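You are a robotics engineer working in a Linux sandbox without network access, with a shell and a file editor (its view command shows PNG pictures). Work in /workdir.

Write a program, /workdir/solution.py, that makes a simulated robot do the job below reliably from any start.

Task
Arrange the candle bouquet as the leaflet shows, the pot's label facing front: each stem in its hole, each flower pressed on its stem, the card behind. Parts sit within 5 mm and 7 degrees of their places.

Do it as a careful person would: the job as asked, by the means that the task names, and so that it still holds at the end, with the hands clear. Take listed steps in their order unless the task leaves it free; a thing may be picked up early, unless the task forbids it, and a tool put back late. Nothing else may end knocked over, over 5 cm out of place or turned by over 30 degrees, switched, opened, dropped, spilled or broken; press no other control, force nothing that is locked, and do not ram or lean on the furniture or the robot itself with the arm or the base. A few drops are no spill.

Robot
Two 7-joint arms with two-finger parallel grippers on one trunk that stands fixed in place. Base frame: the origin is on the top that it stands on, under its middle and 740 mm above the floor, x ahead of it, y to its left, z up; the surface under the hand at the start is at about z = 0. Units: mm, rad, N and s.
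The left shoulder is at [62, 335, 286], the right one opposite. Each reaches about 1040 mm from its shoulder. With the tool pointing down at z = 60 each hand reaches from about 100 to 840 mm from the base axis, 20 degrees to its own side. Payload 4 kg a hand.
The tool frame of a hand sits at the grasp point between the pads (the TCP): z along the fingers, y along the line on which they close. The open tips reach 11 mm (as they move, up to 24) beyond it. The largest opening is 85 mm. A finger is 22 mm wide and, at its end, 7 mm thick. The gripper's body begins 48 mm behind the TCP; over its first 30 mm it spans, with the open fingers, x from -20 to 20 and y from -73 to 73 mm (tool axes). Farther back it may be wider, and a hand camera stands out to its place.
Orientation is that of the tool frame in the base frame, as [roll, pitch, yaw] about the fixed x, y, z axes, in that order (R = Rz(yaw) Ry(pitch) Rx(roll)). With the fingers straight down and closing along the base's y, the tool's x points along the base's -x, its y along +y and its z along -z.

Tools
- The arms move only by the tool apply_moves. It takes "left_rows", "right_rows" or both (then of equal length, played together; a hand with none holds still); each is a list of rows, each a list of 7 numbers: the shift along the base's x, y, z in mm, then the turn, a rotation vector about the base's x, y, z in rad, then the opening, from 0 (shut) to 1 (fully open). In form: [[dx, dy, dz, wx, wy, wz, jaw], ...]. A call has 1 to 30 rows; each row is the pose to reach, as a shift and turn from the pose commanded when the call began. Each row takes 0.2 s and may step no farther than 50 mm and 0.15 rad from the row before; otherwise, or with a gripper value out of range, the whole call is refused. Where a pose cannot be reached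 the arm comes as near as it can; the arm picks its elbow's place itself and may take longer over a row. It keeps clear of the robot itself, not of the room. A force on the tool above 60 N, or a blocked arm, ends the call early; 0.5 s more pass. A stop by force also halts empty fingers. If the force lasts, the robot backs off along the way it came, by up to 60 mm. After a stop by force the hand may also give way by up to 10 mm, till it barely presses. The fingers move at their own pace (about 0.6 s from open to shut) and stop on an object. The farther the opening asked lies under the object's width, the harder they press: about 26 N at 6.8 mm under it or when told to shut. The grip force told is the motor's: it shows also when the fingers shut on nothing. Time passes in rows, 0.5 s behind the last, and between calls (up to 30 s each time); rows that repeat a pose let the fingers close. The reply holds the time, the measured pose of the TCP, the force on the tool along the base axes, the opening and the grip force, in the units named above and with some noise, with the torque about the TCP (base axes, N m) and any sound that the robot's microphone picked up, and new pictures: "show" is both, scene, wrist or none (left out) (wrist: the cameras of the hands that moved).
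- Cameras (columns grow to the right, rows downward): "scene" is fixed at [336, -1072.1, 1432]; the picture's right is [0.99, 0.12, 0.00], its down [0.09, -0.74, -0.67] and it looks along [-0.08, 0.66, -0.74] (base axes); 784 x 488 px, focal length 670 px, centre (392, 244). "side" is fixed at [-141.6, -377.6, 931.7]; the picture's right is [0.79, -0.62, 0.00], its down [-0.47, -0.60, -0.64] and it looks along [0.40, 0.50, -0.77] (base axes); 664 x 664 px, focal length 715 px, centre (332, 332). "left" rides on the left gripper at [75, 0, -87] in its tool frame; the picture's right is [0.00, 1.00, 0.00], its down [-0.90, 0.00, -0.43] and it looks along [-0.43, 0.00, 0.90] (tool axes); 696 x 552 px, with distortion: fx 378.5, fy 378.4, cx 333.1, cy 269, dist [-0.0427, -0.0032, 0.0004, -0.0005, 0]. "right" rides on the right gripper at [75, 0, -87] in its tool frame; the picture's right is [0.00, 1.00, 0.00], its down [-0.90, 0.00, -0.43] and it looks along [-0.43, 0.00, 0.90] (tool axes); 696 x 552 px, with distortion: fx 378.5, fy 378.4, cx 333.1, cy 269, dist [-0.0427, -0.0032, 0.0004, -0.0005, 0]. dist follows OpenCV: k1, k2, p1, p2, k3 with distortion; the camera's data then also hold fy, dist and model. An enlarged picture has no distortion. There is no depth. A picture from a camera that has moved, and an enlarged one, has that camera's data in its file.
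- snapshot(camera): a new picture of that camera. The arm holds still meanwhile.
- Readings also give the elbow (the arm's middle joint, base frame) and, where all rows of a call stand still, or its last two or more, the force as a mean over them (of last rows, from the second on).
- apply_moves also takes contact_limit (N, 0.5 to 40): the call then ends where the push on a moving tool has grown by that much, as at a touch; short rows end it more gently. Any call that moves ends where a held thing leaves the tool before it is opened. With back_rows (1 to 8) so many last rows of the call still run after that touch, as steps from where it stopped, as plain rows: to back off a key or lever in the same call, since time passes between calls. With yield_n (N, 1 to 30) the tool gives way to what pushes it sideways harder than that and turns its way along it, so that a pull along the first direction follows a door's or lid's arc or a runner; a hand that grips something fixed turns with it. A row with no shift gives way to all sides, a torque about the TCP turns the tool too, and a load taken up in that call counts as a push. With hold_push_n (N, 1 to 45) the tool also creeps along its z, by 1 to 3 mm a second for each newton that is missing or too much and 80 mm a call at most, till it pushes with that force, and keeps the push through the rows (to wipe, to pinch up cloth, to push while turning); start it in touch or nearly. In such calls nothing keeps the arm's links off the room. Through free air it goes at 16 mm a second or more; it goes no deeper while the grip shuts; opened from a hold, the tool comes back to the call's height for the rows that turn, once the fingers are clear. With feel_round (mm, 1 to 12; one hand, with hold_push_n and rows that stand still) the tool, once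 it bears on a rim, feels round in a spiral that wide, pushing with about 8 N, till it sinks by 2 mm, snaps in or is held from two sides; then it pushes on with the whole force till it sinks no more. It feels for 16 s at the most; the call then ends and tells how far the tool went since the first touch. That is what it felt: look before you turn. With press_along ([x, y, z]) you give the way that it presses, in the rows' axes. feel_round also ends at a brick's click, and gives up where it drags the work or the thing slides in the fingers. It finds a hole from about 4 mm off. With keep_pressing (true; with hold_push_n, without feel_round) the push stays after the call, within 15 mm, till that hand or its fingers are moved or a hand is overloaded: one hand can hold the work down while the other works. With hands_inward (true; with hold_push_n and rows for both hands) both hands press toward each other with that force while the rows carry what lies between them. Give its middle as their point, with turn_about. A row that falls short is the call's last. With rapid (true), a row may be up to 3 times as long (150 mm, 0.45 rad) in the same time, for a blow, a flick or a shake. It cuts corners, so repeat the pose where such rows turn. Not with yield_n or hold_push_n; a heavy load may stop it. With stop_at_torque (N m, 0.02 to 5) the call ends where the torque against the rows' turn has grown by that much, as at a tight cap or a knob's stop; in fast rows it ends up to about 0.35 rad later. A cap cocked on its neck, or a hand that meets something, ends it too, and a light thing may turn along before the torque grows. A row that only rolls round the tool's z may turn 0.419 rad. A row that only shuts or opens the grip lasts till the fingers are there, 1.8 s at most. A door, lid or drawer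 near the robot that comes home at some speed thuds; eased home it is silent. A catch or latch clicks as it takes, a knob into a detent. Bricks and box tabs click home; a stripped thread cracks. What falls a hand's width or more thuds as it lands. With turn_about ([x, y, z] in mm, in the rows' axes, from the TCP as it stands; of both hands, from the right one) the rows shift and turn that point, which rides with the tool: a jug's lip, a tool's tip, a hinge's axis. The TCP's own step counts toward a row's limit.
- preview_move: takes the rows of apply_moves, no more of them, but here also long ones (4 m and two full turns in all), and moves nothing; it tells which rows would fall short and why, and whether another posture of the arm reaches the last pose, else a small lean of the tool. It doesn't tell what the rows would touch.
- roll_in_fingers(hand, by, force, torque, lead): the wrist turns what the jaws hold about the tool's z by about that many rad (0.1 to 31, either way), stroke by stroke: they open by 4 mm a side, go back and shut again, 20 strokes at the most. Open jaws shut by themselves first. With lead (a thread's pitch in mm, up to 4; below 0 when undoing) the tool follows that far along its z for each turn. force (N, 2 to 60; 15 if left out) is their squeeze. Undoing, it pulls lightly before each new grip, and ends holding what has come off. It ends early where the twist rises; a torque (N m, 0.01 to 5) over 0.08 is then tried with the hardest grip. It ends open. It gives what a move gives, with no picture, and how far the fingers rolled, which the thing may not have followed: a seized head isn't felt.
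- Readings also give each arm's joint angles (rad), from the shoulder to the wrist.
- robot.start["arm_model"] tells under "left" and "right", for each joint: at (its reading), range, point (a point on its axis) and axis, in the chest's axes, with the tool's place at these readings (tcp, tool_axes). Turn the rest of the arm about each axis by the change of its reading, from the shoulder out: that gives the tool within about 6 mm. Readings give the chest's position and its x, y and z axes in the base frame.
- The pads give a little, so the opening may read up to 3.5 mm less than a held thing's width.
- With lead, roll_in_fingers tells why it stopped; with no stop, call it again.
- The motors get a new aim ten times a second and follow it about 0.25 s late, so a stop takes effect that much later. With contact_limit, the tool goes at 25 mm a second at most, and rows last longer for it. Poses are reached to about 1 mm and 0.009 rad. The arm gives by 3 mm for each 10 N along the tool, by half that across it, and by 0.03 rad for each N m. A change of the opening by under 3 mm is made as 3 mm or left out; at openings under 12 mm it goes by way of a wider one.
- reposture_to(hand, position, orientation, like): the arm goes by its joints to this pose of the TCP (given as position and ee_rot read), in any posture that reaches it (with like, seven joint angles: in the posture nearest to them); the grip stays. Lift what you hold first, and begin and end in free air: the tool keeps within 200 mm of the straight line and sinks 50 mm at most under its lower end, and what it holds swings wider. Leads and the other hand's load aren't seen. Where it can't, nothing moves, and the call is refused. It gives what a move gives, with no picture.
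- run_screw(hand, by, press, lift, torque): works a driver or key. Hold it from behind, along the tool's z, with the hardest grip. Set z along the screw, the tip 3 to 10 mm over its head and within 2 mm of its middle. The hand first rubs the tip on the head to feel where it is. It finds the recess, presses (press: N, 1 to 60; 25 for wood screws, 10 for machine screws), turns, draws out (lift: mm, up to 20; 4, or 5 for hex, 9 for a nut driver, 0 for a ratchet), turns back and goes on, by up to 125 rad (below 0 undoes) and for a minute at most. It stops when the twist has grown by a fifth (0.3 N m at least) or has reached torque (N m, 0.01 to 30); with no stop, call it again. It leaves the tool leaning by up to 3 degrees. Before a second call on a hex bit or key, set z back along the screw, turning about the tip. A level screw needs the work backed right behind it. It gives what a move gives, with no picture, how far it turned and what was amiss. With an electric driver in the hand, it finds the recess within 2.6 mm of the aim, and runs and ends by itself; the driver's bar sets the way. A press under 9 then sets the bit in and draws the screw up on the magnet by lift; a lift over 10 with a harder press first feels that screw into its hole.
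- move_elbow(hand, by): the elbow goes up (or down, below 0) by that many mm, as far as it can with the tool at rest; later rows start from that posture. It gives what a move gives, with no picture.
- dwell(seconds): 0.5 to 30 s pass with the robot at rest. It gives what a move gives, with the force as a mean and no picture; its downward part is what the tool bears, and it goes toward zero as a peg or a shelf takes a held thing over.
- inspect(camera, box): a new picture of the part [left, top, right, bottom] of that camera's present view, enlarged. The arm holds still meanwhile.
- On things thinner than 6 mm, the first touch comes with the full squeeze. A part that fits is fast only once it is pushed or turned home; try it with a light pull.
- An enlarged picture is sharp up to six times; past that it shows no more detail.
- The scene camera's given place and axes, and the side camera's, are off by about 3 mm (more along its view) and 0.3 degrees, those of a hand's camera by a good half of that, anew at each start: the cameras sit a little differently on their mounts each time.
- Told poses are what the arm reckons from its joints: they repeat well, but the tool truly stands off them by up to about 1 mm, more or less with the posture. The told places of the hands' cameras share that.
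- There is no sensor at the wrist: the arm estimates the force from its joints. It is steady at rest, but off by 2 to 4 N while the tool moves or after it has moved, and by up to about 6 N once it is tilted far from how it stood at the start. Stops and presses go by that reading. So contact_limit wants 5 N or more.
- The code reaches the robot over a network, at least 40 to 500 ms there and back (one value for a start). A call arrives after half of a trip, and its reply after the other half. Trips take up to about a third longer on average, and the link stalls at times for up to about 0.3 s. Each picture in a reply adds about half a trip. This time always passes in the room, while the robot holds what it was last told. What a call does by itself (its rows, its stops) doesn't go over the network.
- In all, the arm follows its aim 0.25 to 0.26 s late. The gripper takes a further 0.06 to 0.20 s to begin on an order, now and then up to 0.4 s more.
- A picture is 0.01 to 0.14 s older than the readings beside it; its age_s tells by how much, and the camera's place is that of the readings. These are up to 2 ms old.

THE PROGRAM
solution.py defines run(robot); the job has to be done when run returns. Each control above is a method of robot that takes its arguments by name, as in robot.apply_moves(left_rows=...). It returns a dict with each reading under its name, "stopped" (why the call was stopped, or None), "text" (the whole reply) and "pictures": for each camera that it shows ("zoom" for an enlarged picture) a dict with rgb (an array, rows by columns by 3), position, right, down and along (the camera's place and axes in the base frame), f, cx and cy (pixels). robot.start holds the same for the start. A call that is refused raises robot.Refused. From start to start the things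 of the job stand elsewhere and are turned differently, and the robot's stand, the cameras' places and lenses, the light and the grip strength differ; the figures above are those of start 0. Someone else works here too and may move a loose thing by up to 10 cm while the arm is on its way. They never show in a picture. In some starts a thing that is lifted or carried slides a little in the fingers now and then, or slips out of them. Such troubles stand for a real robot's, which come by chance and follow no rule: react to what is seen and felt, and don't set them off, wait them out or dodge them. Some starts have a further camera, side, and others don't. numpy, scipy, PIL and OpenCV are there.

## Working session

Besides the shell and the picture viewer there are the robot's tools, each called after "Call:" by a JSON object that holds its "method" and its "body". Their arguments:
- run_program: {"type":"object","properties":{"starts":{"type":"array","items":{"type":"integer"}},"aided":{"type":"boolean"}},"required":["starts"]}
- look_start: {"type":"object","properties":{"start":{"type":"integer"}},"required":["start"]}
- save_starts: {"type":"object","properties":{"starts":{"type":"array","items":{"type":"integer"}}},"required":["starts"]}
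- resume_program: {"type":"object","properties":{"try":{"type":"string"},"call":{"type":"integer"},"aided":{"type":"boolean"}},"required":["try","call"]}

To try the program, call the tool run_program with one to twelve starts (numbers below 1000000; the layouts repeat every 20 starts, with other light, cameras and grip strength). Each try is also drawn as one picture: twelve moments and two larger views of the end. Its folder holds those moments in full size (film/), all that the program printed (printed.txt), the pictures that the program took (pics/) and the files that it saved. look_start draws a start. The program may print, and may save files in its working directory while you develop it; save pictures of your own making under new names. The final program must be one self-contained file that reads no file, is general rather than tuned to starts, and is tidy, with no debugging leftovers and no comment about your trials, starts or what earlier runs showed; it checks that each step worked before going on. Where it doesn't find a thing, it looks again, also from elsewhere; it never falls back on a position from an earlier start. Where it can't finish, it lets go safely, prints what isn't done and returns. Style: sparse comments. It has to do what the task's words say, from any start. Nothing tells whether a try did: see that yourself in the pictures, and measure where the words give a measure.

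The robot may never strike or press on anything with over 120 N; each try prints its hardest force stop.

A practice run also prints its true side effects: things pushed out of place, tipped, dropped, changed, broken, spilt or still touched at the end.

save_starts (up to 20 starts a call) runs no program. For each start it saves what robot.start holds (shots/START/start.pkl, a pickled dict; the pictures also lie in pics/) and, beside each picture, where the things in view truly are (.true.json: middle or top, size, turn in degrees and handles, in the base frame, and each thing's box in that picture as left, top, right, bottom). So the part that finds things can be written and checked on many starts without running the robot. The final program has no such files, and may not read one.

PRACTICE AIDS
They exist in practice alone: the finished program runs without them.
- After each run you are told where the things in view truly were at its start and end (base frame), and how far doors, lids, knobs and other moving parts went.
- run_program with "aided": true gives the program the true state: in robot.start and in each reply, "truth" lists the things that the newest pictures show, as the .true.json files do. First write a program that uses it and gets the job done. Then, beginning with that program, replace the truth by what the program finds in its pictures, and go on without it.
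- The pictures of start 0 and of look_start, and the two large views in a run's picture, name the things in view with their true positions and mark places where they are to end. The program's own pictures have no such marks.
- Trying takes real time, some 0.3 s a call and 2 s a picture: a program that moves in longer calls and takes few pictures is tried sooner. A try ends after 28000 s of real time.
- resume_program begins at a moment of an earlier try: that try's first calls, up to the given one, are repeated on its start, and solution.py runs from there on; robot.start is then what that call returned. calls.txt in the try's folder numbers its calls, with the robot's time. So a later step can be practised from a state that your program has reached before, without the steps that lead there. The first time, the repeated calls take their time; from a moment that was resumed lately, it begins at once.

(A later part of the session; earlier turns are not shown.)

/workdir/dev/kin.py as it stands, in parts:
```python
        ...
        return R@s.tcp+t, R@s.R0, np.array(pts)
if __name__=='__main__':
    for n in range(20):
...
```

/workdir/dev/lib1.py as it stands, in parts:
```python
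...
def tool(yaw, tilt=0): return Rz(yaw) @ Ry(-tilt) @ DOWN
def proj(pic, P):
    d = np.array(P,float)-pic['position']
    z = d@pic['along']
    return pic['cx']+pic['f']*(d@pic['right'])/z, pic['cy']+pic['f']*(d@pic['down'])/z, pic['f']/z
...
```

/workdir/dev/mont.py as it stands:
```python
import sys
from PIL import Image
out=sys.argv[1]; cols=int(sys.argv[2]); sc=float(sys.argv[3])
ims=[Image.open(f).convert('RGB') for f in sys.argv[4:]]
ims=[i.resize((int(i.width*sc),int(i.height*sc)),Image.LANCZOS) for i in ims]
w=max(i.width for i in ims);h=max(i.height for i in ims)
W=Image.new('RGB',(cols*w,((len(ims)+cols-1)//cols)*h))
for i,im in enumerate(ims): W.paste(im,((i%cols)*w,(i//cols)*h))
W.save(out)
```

View /workdir/dev/m.png

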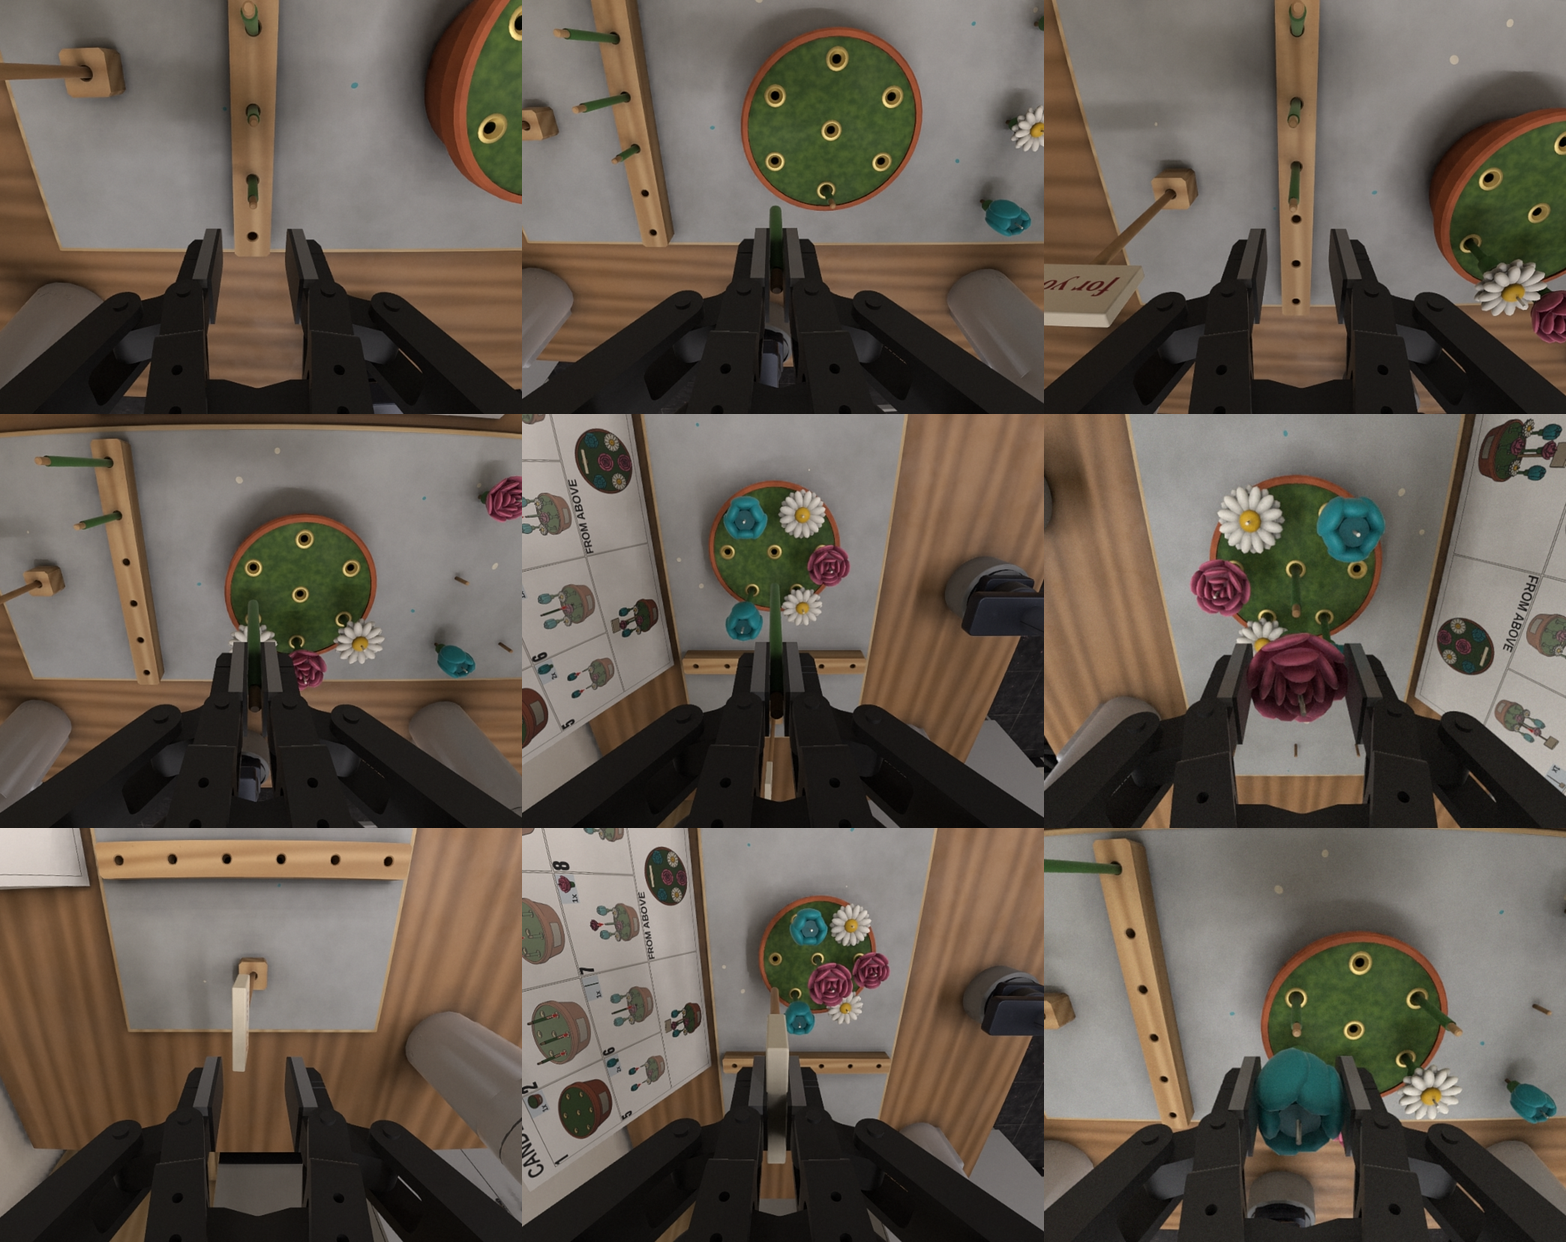

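```bash
cd /workdir; cat > dev/grid.py <<'E'
import pickle,sys,numpy as np,cv2
sys.path.insert(0,'dev')
from lib1 import tool
def project(pic,P):
    d=P-np.array(pic['position']); z=d@pic['along']; x=d@pic['right']/z; y=d@pic['down']/z
    if pic.get('dist') is not None:
        k1,k2,p1,p2,k3=pic['dist']; r2=x*x+y*y; g=1+k1*r2+k2*r2*r2
        x,y=x*g+2*p1*x*y+p2*(r2+2*x*x), y*g+p1*(r2+2*y*y)+2*p2*x*y
    return pic['cx']+pic['f']*x, pic['cy']+pic.get('fy',pic['f'])*y
def rect(pic,O,e1,e2,r1,r2,s,step):
    a,b=np.meshgrid(np.arange(r1[0],r1[1],1/s),np.arange(r2[0],r2[1],1/s))
    u,v=project(pic,O+a[...,None]*e1+b[...,None]*e2)
    im=cv2.remap(pic['rgb'],u.astype('f'),v.astype('f'),cv2.INTER_CUBIC)
    im=(255*(im/255.)**.7).astype('uint8').copy()
    for x in range(int(np.ceil(r1[0]/step))*step,r1[1],step):
        c=int((x-r1[0])*s); im[::3,c]=(0,0,255); cv2.putText(im,str(x),(c+1,10),0,.33,(0,0,200))
    for x in range(int(np.ceil(r2[0]/step))*step,r2[1],step):
        c=int((x-r2[0])*s); im[c,::3]=(0,0,255); cv2.putText(im,str(x),(0,c+10),0,.33,(0,0,200))
    return im
if __name__=='__main__':
    R='runs/010_start5/'; O=np.array([365.,-330,200]); out=[]
    for n,yaw,ax in (('g0',180,0),('g1',270,1),('g2',270,1),('g3',270,1)):
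        pic=pickle.load(open(R+n+'.pkl','rb'))[0]; T=tool(yaw)
        out.append(rect(pic,O,T[:,ax],T[:,2],(-100,120) if ax==0 else (-90,90),(-220,40),2.2,20))
    cv2.imwrite('dev/m.png',np.hstack(out)[...,::-1])
    out=[]
    for n in ('rose','tulip','daisy'):
        pic=pickle.load(open(R+n+'_sidez2.pkl','rb'))[0]
        out.append(rect(pic,np.array([365.,-250,290-(36 if n!='daisy' else 32)]),np.array([1.,0,0]),np.array([0,0,1.]),(-28,28),(-6,60),9,5)[::1])
    print({k:v for k,v in pic.items() if k!='rgb'},pic['rgb'].shape)
    cv2.imwrite('dev/m2.png',np.hstack(out)[...,::-1])
E
python3 dev/grid.py; ls runs/003_start0 runs/002_start0
```

```text
{'position': array([364.2,  69.6, 259.3]), 'right': array([ 1.0e+00,  5.8e-03, -2.0e-04]), 'down': array([ 4.000e-04, -4.240e-02,  9.991e-01]), 'along': array([ 0.0058, -0.9991, -0.0423]), 'f': 2409.0, 'cx': 361.4, 'cy': 32.1, 'age_s': 0.025} (549, 696, 3)
runs/002_start0:
calls.txt
film
film.png
fl.pkl
fl.png
fl2.pkl
fl2.png
leaf.pkl
leaf.png
leaf_z0.pkl
leaf_z0.png
leaf_z1.pkl
leaf_z1.png
leaf_z2.pkl
leaf_z2.png
leaf_z3.pkl
leaf_z3.png
pics
pot.pkl
pot.png
pot_z.pkl
pot_z.png
printed.txt
solution.py

runs/003_start0:
calls.txt
card.pkl
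card.png
cardz.pkl
cardz.png
daisy.pkl
daisy.png
film
film.png
pics
printed.txt
rose.pkl
rose.png
side.pkl
side.png
side2.pkl
side2.png
solution.py
st.pkl
st.png
st2.pkl
st2.png
tip.pkl
tip.png
top2.pkl
top2.png
tulip.pkl
tulip.png
```

View /workdir/dev/m.png

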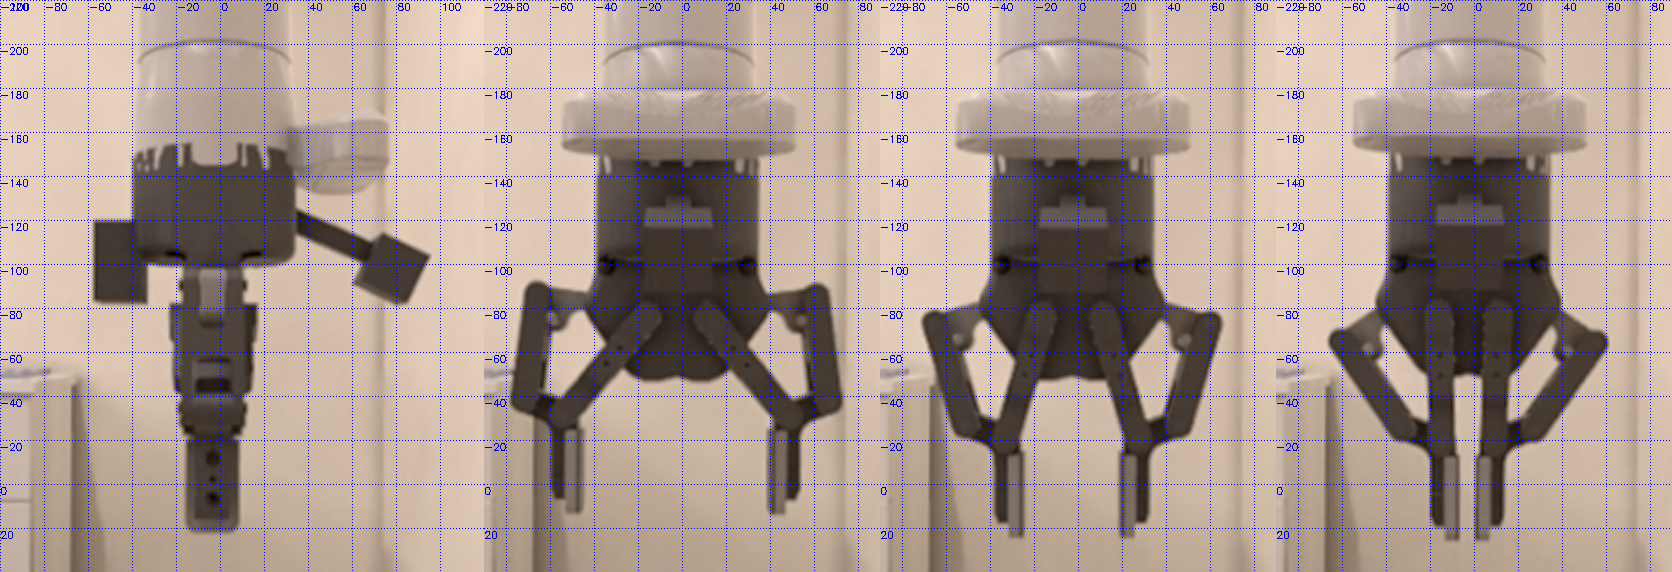

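View /workdir/dev/m2.png

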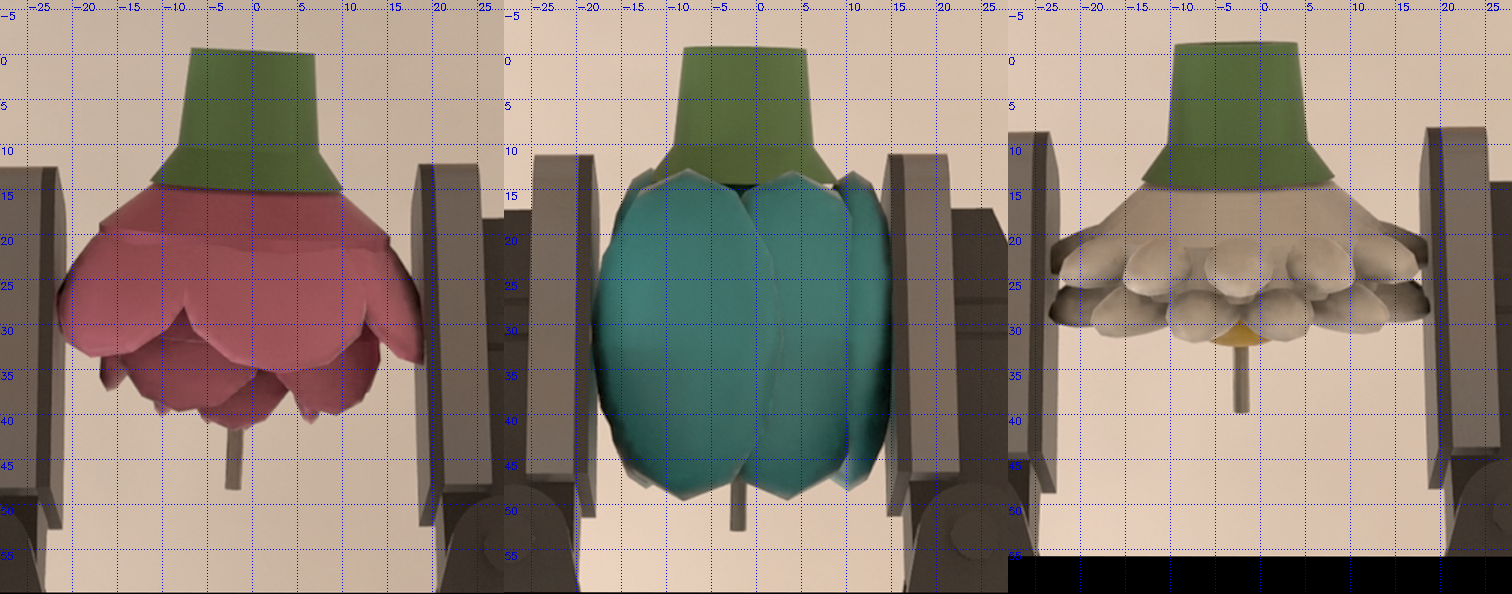

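```bash
cd /workdir; cat > dev/g2.py <<'E'
import sys; sys.path.insert(0,'dev')
from grid import *
R='runs/003_start0/'
for n in 'card cardz st st2 tip side side2 top2'.split():
    pic=pickle.load(open(R+n+'.pkl','rb')); pic=pic[0] if isinstance(pic,tuple) else pic
    print(n,{k:np.round(v,2).tolist() for k,v in pic.items() if k in('position','along','f')})
E
python3 dev/g2.py; R=runs/003_start0; python3 dev/mont.py dev/m.png 3 0.72 $R/card.png $R/cardz.png $R/st.png $R/st2.png $R/tip.png runs/002_start0/pot_z.png
```

```text
card {'position': [371.0, 569.8, 99.3], 'along': [-0.0, -0.99, -0.13], 'f': 705.8}
cardz {'position': [-141.6, -377.6, 931.7], 'along': [0.4, 0.5, -0.77], 'f': 4747.1}
st {'position': [371.0, 569.8, 99.3], 'along': [-0.0, -0.99, -0.13], 'f': 1054.6}
st2 {'position': [371.0, 569.8, 99.3], 'along': [-0.0, -0.99, -0.13], 'f': 1049.7}
tip {'position': [371.0, 569.8, 99.3], 'along': [-0.0, -0.99, -0.13], 'f': 2045.3}
side {'position': [324.8, -444.8, 324.3], 'along': [0.09, 0.53, -0.84], 'f': 378.5}
side2 {'position': [371.1, 569.8, 99.4], 'along': [-0.0, -0.99, -0.13], 'f': 378.5}
top2 {'position': [215.8, 328.3, 385.8], 'along': [0.44, -0.0, -0.9], 'f': 378.5}
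```

View /workdir/dev/m.png

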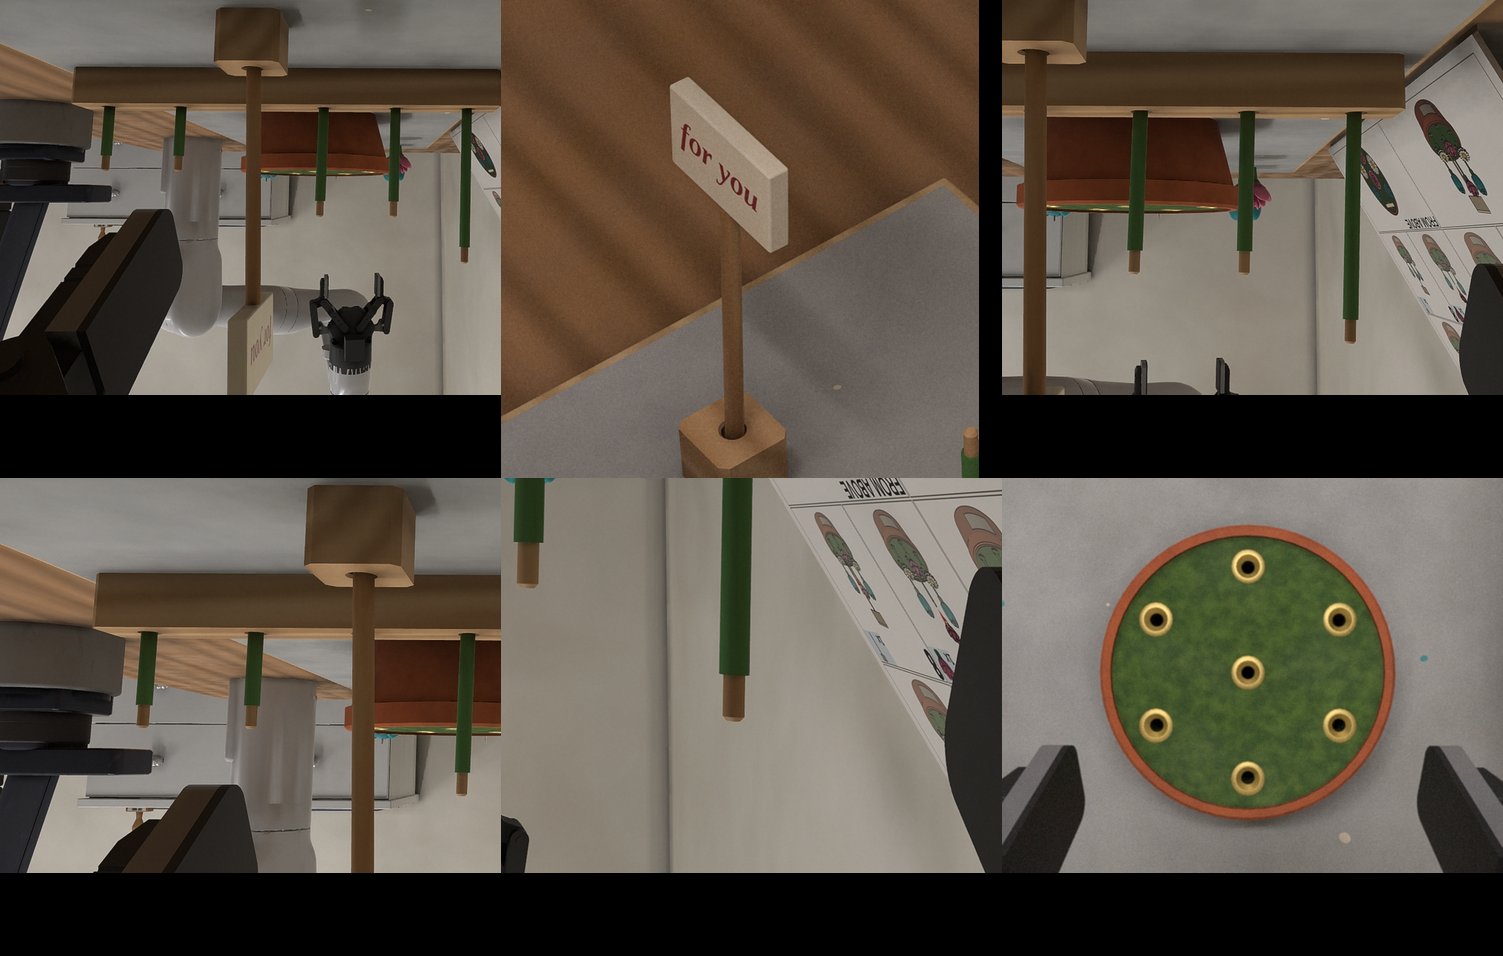

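```bash
cd /workdir; cat > dev/col.py <<'E'
import sys,glob,json,os; sys.path.insert(0,'dev')
from grid import *
from PIL import Image
np.set_printoptions(precision=2,suppress=True,linewidth=200)
def load(f):
    p=json.load(open(f[:-4]+'.json')); p={k:np.array(v) if isinstance(v,list) else v for k,v in p.items()}; p['rgb']=np.array(Image.open(f).convert('RGB')); return p
acc={}
for d in sorted(glob.glob('runs/00[79]_start*')):
    s=int(d.split('start')[1])
    th=[t for f in glob.glob(f'shots/{s}/pics/*.true.json') for t in json.load(open(f))['things']]
    P=np.array([t for t in th if t['name']=='flower pot'][0]['centre']); P[2]=0
    fs=[f for f in sorted(glob.glob(d+'/pics/*.png')) if '000_' not in f]
    pts={'board':[(-60,120,12),(60,120,12),(100,-110,12),(-100,-110,12),(110,90,12)],'moss':[(28,16,74),(-28,16,74),(0,-32,74),(28,-16,74)],'rim':[(75,0,75),(53,53,75),(53,-53,75)],'brass':[(7.5,0,75),(0,7.5,75),(0,-7.5,75)],
      'rack':[(0,190,38),(50,190,38),(100,190,38)],'stem':[(123,190,60),(123,190,80),(123,190,100),(74,190,70),(24,190,70)],'rose':[(95,-205,58),(100,-210,58),(90,-200,58)],'tulip':[(-95,-205,55),(-95,-205,60)],'heart':[(0,-205,56),(3,-205,56),(0,-202,56)],'petal':[(14,-205,54),(-14,-205,54),(0,-219,54),(0,-191,54),(10,-195,54)],'table':[(-200,120,0),(-200,-120,0)]}
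    for idx in (1,3,5,6,7):
        p=load(fs[idx]); im=cv2.blur(p['rgb'].astype('f'),(2,2)); col={}
        for k,v in pts.items():
            X=P+np.array(v,float); u,w=project(p,X); ok=(u>3)&(u<690)&(w>3)&(w<300)
            if ok.any(): col[k]=np.median(im[w[ok].round().astype(int),u[ok].round().astype(int)],0)
        if 'board' not in col: continue
        if idx in(3,7): print(s,os.path.basename(fs[idx]),col['board'],end=' ')
        for k,c in col.items():
            l=np.log((c+4)/(col['board']+4)); acc.setdefault(k,[]).append([l[0]-l[1],l[2]-l[1],l.mean()])
    print()
for k,v in acc.items(): print(k,len(v),*[np.percentile(v,q,0) for q in (10,50,90)])
E
python3 dev/col.py
```

```text
0 041_right.png [181.75 175.25 169.88] 0 080_right.png [200.25 194.   188.75] 
1 040_left.png [154.88 153.   147.12] 1 079_right.png [166.75 162.5  156.  ] 
2 038_right.png [140.12 134.88 131.5 ] 2 079_right.png [150.  146.  141.5] 
3 039_right.png [128.5  132.12 129.88] 3 080_right.png [137.5 141.  138. ] 
5 039_left.png [190.5  168.38 152.12] 5 080_right.png [157.75 152.   143.5 ] 
8 039_left.png [132.62 135.12 134.38] 8 078_right.png [131.75 124.5  116.5 ] 
10 040_left.png [135.38 131.38 128.5 ] 10 080_right.png [159.25 157.   153.  ] 
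11 040_left.png [160.75 160.38 159.12] 11 080_right.png [156.25 156.5  156.  ] 
12 039_left.png [138.   131.5  126.25] 12 078_right.png [134.75 131.   124.75] 
13 039_left.png [157.38 158.25 156.25] 13 079_right.png [127.25 127.   124.  ] 
14 040_left.png [144.5  140.   143.12] 14 080_right.png [146.   142.25 141.  ] 
15 040_left.png [133.88 127.88 122.5 ] 15 079_right.png [143.   140.75 138.5 ] 
16 041_left.png [154.   147.88 141.88] 16 081_right.png [142.   140.   136.75] 
17 040_left.png [145.25 141.75 137.5 ] 17 080_right.png [129.   128.25 128.  ] 
4 040_left.png [154.25 153.62 154.5 ] 4 080_right.png [148.75 152.5  149.75] 
6 040_left.png [136.88 135.5  135.25] 6 080_right.png [174.   167.75 163.  ] 
7 040_left.png [143.88 140.88 136.5 ] 7 080_right.png [146.5 139.5 134.5] 
9 039_left.png [119.25 114.75 113.5 ] 9 078_right.png [125.  121.5 118. ] 
board 72 [0. 0. 0.] [0. 0. 0.] [0. 0. 0.]
moss 72 [-0.27 -0.66 -0.99] [-0.25 -0.63 -0.82] [-0.23 -0.6  -0.73]
rim 72 [ 0.45 -0.43 -0.77] [ 0.58 -0.38 -0.65] [ 0.61 -0.3  -0.53]
brass 72 [ 0.04 -0.63 -0.64] [ 0.11 -0.53 -0.34] [ 0.16 -0.44  0.01]
rack 72 [ 0.2  -0.34 -0.24] [ 0.21 -0.32 -0.14] [ 0.24 -0.31 -0.06]
stem 36 [-0.37 -0.62 -1.15] [-0.33 -0.57 -0.98] [-0.24 -0.45 -0.85]
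tulip 72 [-1.05  0.06 -0.78] [-0.94  0.07 -0.67] [-0.79  0.08 -0.51]
heart 70 [ 0.2  -1.18 -0.44] [ 0.23 -1.01 -0.3 ] [ 0.25 -0.85 -0.16]
petal 72 [ 0.01 -0.05  0.06] [ 0.02 -0.04  0.14] [ 0.03 -0.03  0.28]
rose 18 [ 0.63  0.23 -1.02] [ 0.67  0.26 -0.56] [ 0.81  0.32 -0.41]
```

```bash
cd /workdir; python3 - <<'E'
import pickle,numpy as np
np.set_printoptions(precision=2,suppress=True,linewidth=200)
s=pickle.load(open('shots/0/start.pkl','rb'))
print(s.keys())
for h in ('left','right'):
    m=s['arm_model'][h]
    print(m if not isinstance(m,dict) else '\n'.join(f'{k}: {v}' for k,v in m.items()))
for i in range(20):
    s=pickle.load(open(f'shots/{i}/start.pkl','rb'))
    p=s['pictures']['left']
    print(i,s['chest position'],s['left_position'],s['right_position'],np.round([s['left_joint angles'][6],s['right_joint angles'][6]],1),p['f'],p['cx'],p['cy'],p.get('dist'),p['rgb'].shape,list(s['pictures']))
E
cat dev/kin.py | head -40
```

```text
dict_keys(['stopped', 'text', 'clock', 'left_position', 'left_ee_rot', 'left_ft_force', 'left_torque', 'left_finger_gap', 'left_grip_force', 'left_joint angles', 'left_elbow', 'right_position', 'right_ee_rot', 'right_ft_force', 'right_torque', 'right_finger_gap', 'right_grip_force', 'right_joint angles', 'right_elbow', 'chest position', 'chest axes', 'pictures', 'arm_model'])
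at: [0.4674, 0.44942, 1.12225, 1.39015, -0.40195, 1.54706, -2.51642]
range: [[-3.05433, 3.05433], [-2.19911, 2.19911], [-3.05433, 3.05433], [0.03491, 2.53073], [-3.05433, 3.05433], [-2.04204, 2.04204], [-3.05433, 3.05433]]
point: [[60.0, 330.0, -128.3], [62.4, 334.8, 0.0], [146.9, 299.3, 189.5], [231.9, 253.3, 376.5], [404.5, 370.0, 369.1], [490.6, 431.7, 366.6], [490.7, 431.6, 199.1]]
axis: [[0.0, 0.0, -1.0], [0.4506, 0.8927, 0.0], [0.3879, -0.1958, 0.9007], [-0.5291, 0.7529, 0.3915], [0.8121, 0.583, -0.0236], [-0.5832, 0.8123, 0.0004], [-0.0002, 0.0004, -1.0]]
slides: [False, False, False, False, False, False, False]
tcp: [490.7, 431.6, 57.1]
tool_axes: [[-1.0, 0.0025, 0.0002], [0.0025, 1.0, 0.0004], [-0.0002, 0.0004, -1.0]]
at: [0.42464, 0.21223, -0.32149, 1.46346, 0.06894, 1.47725, 2.39546]
range: [[-3.05433, 3.05433], [-2.19911, 2.19911], [-3.05433, 3.05433], [0.03491, 2.53073], [-3.05433, 3.05433], [-2.04204, 2.04204], [-3.05433, 3.05433]]
point: [[60.0, -330.0, -128.3], [62.2, -334.9, 0.0], [105.2, -322.4, 205.7], [141.3, -299.5, 411.8], [289.5, -154.0, 392.6], [366.9, -82.3, 382.6], [366.9, -82.5, 215.2]]
axis: [[0.0, 0.0, 1.0], [-0.4119, 0.9112, 0.0], [-0.192, -0.0868, -0.9776], [-0.6723, 0.7373, 0.0666], [-0.7314, -0.6754, 0.094], [-0.6785, 0.7346, -0.0021], [-0.001, 0.0019, 1.0]]
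slides: [False, False, False, False, False, False, False]
tcp: [367.1, -82.8, 73.1]
tool_axes: [[-1.0, 0.0004, -0.001], [0.0004, 1.0, -0.0019], [0.001, -0.0019, -1.0]]
0 [0.0, 0.0, 285.8] [490.7, 431.6, 342.8] [367.3, -82.8, 358.8] [-2.5  2.4] 378.5 333.1 269.0 [-0.04 -0.    0.   -0.    0.  ] (552, 696, 3) ['scene', 'right', 'left', 'side']
1 [-0.0, 0.1, 285.8] [358.8, 113.6, 379.8] [416.8, -193.3, 312.1] [2.5 2.4] 378.5 333.1 269.0 [-0.04 -0.    0.   -0.    0.  ] (552, 696, 3) ['scene', 'right', 'left', 'side']
2 [-0.0, -0.1, 285.7] [388.5, 245.7, 370.9] [370.3, -65.3, 392.3] [2.8 2.5] 378.5 333.1 269.0 [-0.04 -0.    0.   -0.    0.  ] (552, 696, 3) ['scene', 'right', 'left', 'side']
3 [-0.0, 0.0, 285.9] [320.3, 197.1, 413.8] [347.2, -144.4, 399.2] [2.7 2.5] 378.5 333.1 269.0 [-0.04 -0.    0.   -0.    0.  ] (552, 696, 3) ['scene', 'right', 'left', 'side']
4 [-0.1, -0.0, 285.9] [362.5, 99.8, 368.7] [465.7, -280.8, 309.5] [2.4 2.5] 378.5 333.1 269.0 [-0.04 -0.    0.   -0.    0.  ] (552, 696, 3) ['scene', 'right', 'left', 'side']
5 [-0.1, 0.1, 285.7] [421.1, 185.1, 343.5] [421.9, -183.0, 314.6] [2.4 2.5] 378.5 333.1 269.0 [-0.04 -0.    0.   -0.    0.  ] (552, 696, 3) ['scene', 'right', 'left', 'side']
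6 [0.0, -0.0, 285.8] [445.6, 113.8, 319.6] [341.7, -157.5, 396.7] [2.4 2.6] 378.5 333.1 269.0 [-0.04 -0.    0.   -0.    0.  ] (552, 696, 3) ['scene', 'right', 'left', 'side']
7 [0.0, -0.1, 286.0] [470.9, 271.0, 367.4] [349.4, -139.6, 382.0] [2.6 2.5] 378.5 333.1 269.0 [-0.04 -0.    0.   -0.    0.  ] (552, 696, 3) ['scene', 'right', 'left', 'side']
8 [0.1, -0.1, 285.9] [455.0, 64.9, 400.2] [356.8, -289.8, 380.1] [2.5 2.4] 378.5 333.1 269.0 [-0.04 -0.    0.   -0.    0.  ] (552, 696, 3) ['scene', 'right', 'left', 'side']
9 [-0.1, 0.1, 285.7] [369.8, 72.8, 335.9] [464.3, -282.9, 363.6] [2.4 2.5] 378.5 333.1 269.0 [-0.04 -0.    0.   -0.    0.  ] (552, 696, 3) ['scene', 'right', 'left', 'side']
10 [-0.1, 0.1, 285.9] [358.8, 113.8, 413.8] [348.5, -142.5, 393.2] [2.5 2.5] 378.5 333.1 269.0 [-0.04 -0.    0.   -0.    0.  ] (552, 696, 3) ['scene', 'right', 'left', 'side']
11 [0.2, 0.2, 285.8] [324.0, 191.0, 394.5] [418.6, -189.9, 375.9] [2.7 2.5] 378.5 333.1 269.0 [-0.04 -0.    0.   -0.    0.  ] (552, 696, 3) ['scene', 'right', 'left', 'side']
12 [0.0, -0.1, 285.8] [541.9, 34.6, 285.9] [349.6, -298.5, 413.3] [2.5 2.4] 378.5 333.1 269.0 [-0.04 -0.    0.   -0.    0.  ] (552, 696, 3) ['scene', 'right', 'left', 'side']
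13 [-0.1, 0.1, 285.8] [538.0, 76.0, 346.6] [345.4, -303.4, 358.6] [2.5 2.3] 378.5 333.1 269.0 [-0.04 -0.    0.   -0.    0.  ] (552, 696, 3) ['scene', 'right', 'left', 'side']
14 [-0.0, 0.1, 285.8] [364.2, 94.2, 349.5] [414.9, -196.2, 331.7] [2.4 2.5] 378.5 333.1 269.0 [-0.04 -0.    0.   -0.    0.  ] (552, 696, 3) ['scene', 'right', 'left', 'side']
15 [-0.0, -0.1, 285.7] [350.5, 137.3, 400.3] [459.6, -289.5, 355.6] [2.5 2.5] 378.5 333.1 269.0 [-0.04 -0.    0.   -0.    0.  ] (552, 696, 3) ['scene', 'right', 'left', 'side']
16 [0.2, 0.1, 285.9] [427.1, 170.4, 345.5] [483.4, -248.1, 322.9] [2.4 2.5] 378.5 333.1 269.0 [-0.04 -0.    0.   -0.    0.  ] (552, 696, 3) ['scene', 'right', 'left', 'side']
17 [0.1, -0.1, 285.9] [365.2, 89.9, 382.4] [345.1, -149.3, 398.7] [2.4 2.6] 378.5 333.1 269.0 [-0.04 -0.    0.   -0.    0.  ] (552, 696, 3) ['scene', 'right', 'left', 'side']
18 [0.1, -0.1, 285.8] [445.1, 115.9, 318.0] [402.2, -222.6, 384.8] [2.4 2.5] 378.5 333.1 269.0 [-0.04 -0.    0.   -0.    0.  ] (552, 696, 3) ['scene', 'right', 'left', 'side']
19 [-0.0, -0.1, 285.6] [366.0, 87.8, 391.8] [467.2, -277.7, 337.1] [2.5 2.6] 378.5 333.1 269.0 [-0.04 -0.    0.   -0.    0.  ] (552, 696, 3) ['scene', 'right', 'left', 'side']
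import numpy as np, pickle
from scipy.spatial.transform import Rotation as Rot
from scipy.optimize import least_squares
import sys; sys.path.insert(0,'/workdir/dev')
from lib0 import *
class Kin:
    def __init__(s, m, chest):
        s.at=np.array(m['at']); s.rng=np.array(m['range']); s.pt=np.array(m['point'])+chest; s.ax=np.array(m['axis']); s.ax/=np.linalg.norm(s.ax,axis=1)[:,None]
        s.tcp=np.array(m['tcp'])+chest; s.R0=np.array(m['tool_axes']).T
    def fk(s,q):
        R=np.eye(3); t=np.zeros(3); pts=[]
        for i in range(7):
            pts.append(R@s.pt[i]+t)
            Ri=Rot.from_rotvec(s.ax[i]*(q[i]-s.at[i])).as_matrix()
            t=t+R@(s.pt[i]-Ri@s.pt[i]); R=R@Ri
        return R@s.tcp+t, R@s.R0, np.array(pts)
if __name__=='__main__':
    for n in range(20):
        st=pickle.load(open(f'/workdir/shots/{n}/start.pkl','rb'))
        print(n, st['left_joint angles'], st['right_joint angles'], st['left_ee_rot'], st['right_ee_rot'], st['left_finger_gap'], [ (c,round(p['f']),p['rgb'].shape[:2]) for c,p in st['pictures'].items() if c=='left'], st['arm_model']['left']['point'][0], st['arm_model']['right']['point'][0])
    st=pickle.load(open('/workdir/shots/0/start.pkl','rb'))
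    k=Kin(st['arm_model']['right'],np.array(st['chest position']))
    p,R,pts=k.fk([0.454, 0.717, -0.478, 1.283, -0.031, 1.491, 2.276]); print(p,R,np.linalg.norm(np.diff(pts,axis=0),axis=1))
    p,R,pts=k.fk(np.zeros(7)); print(p,R,pts)
```

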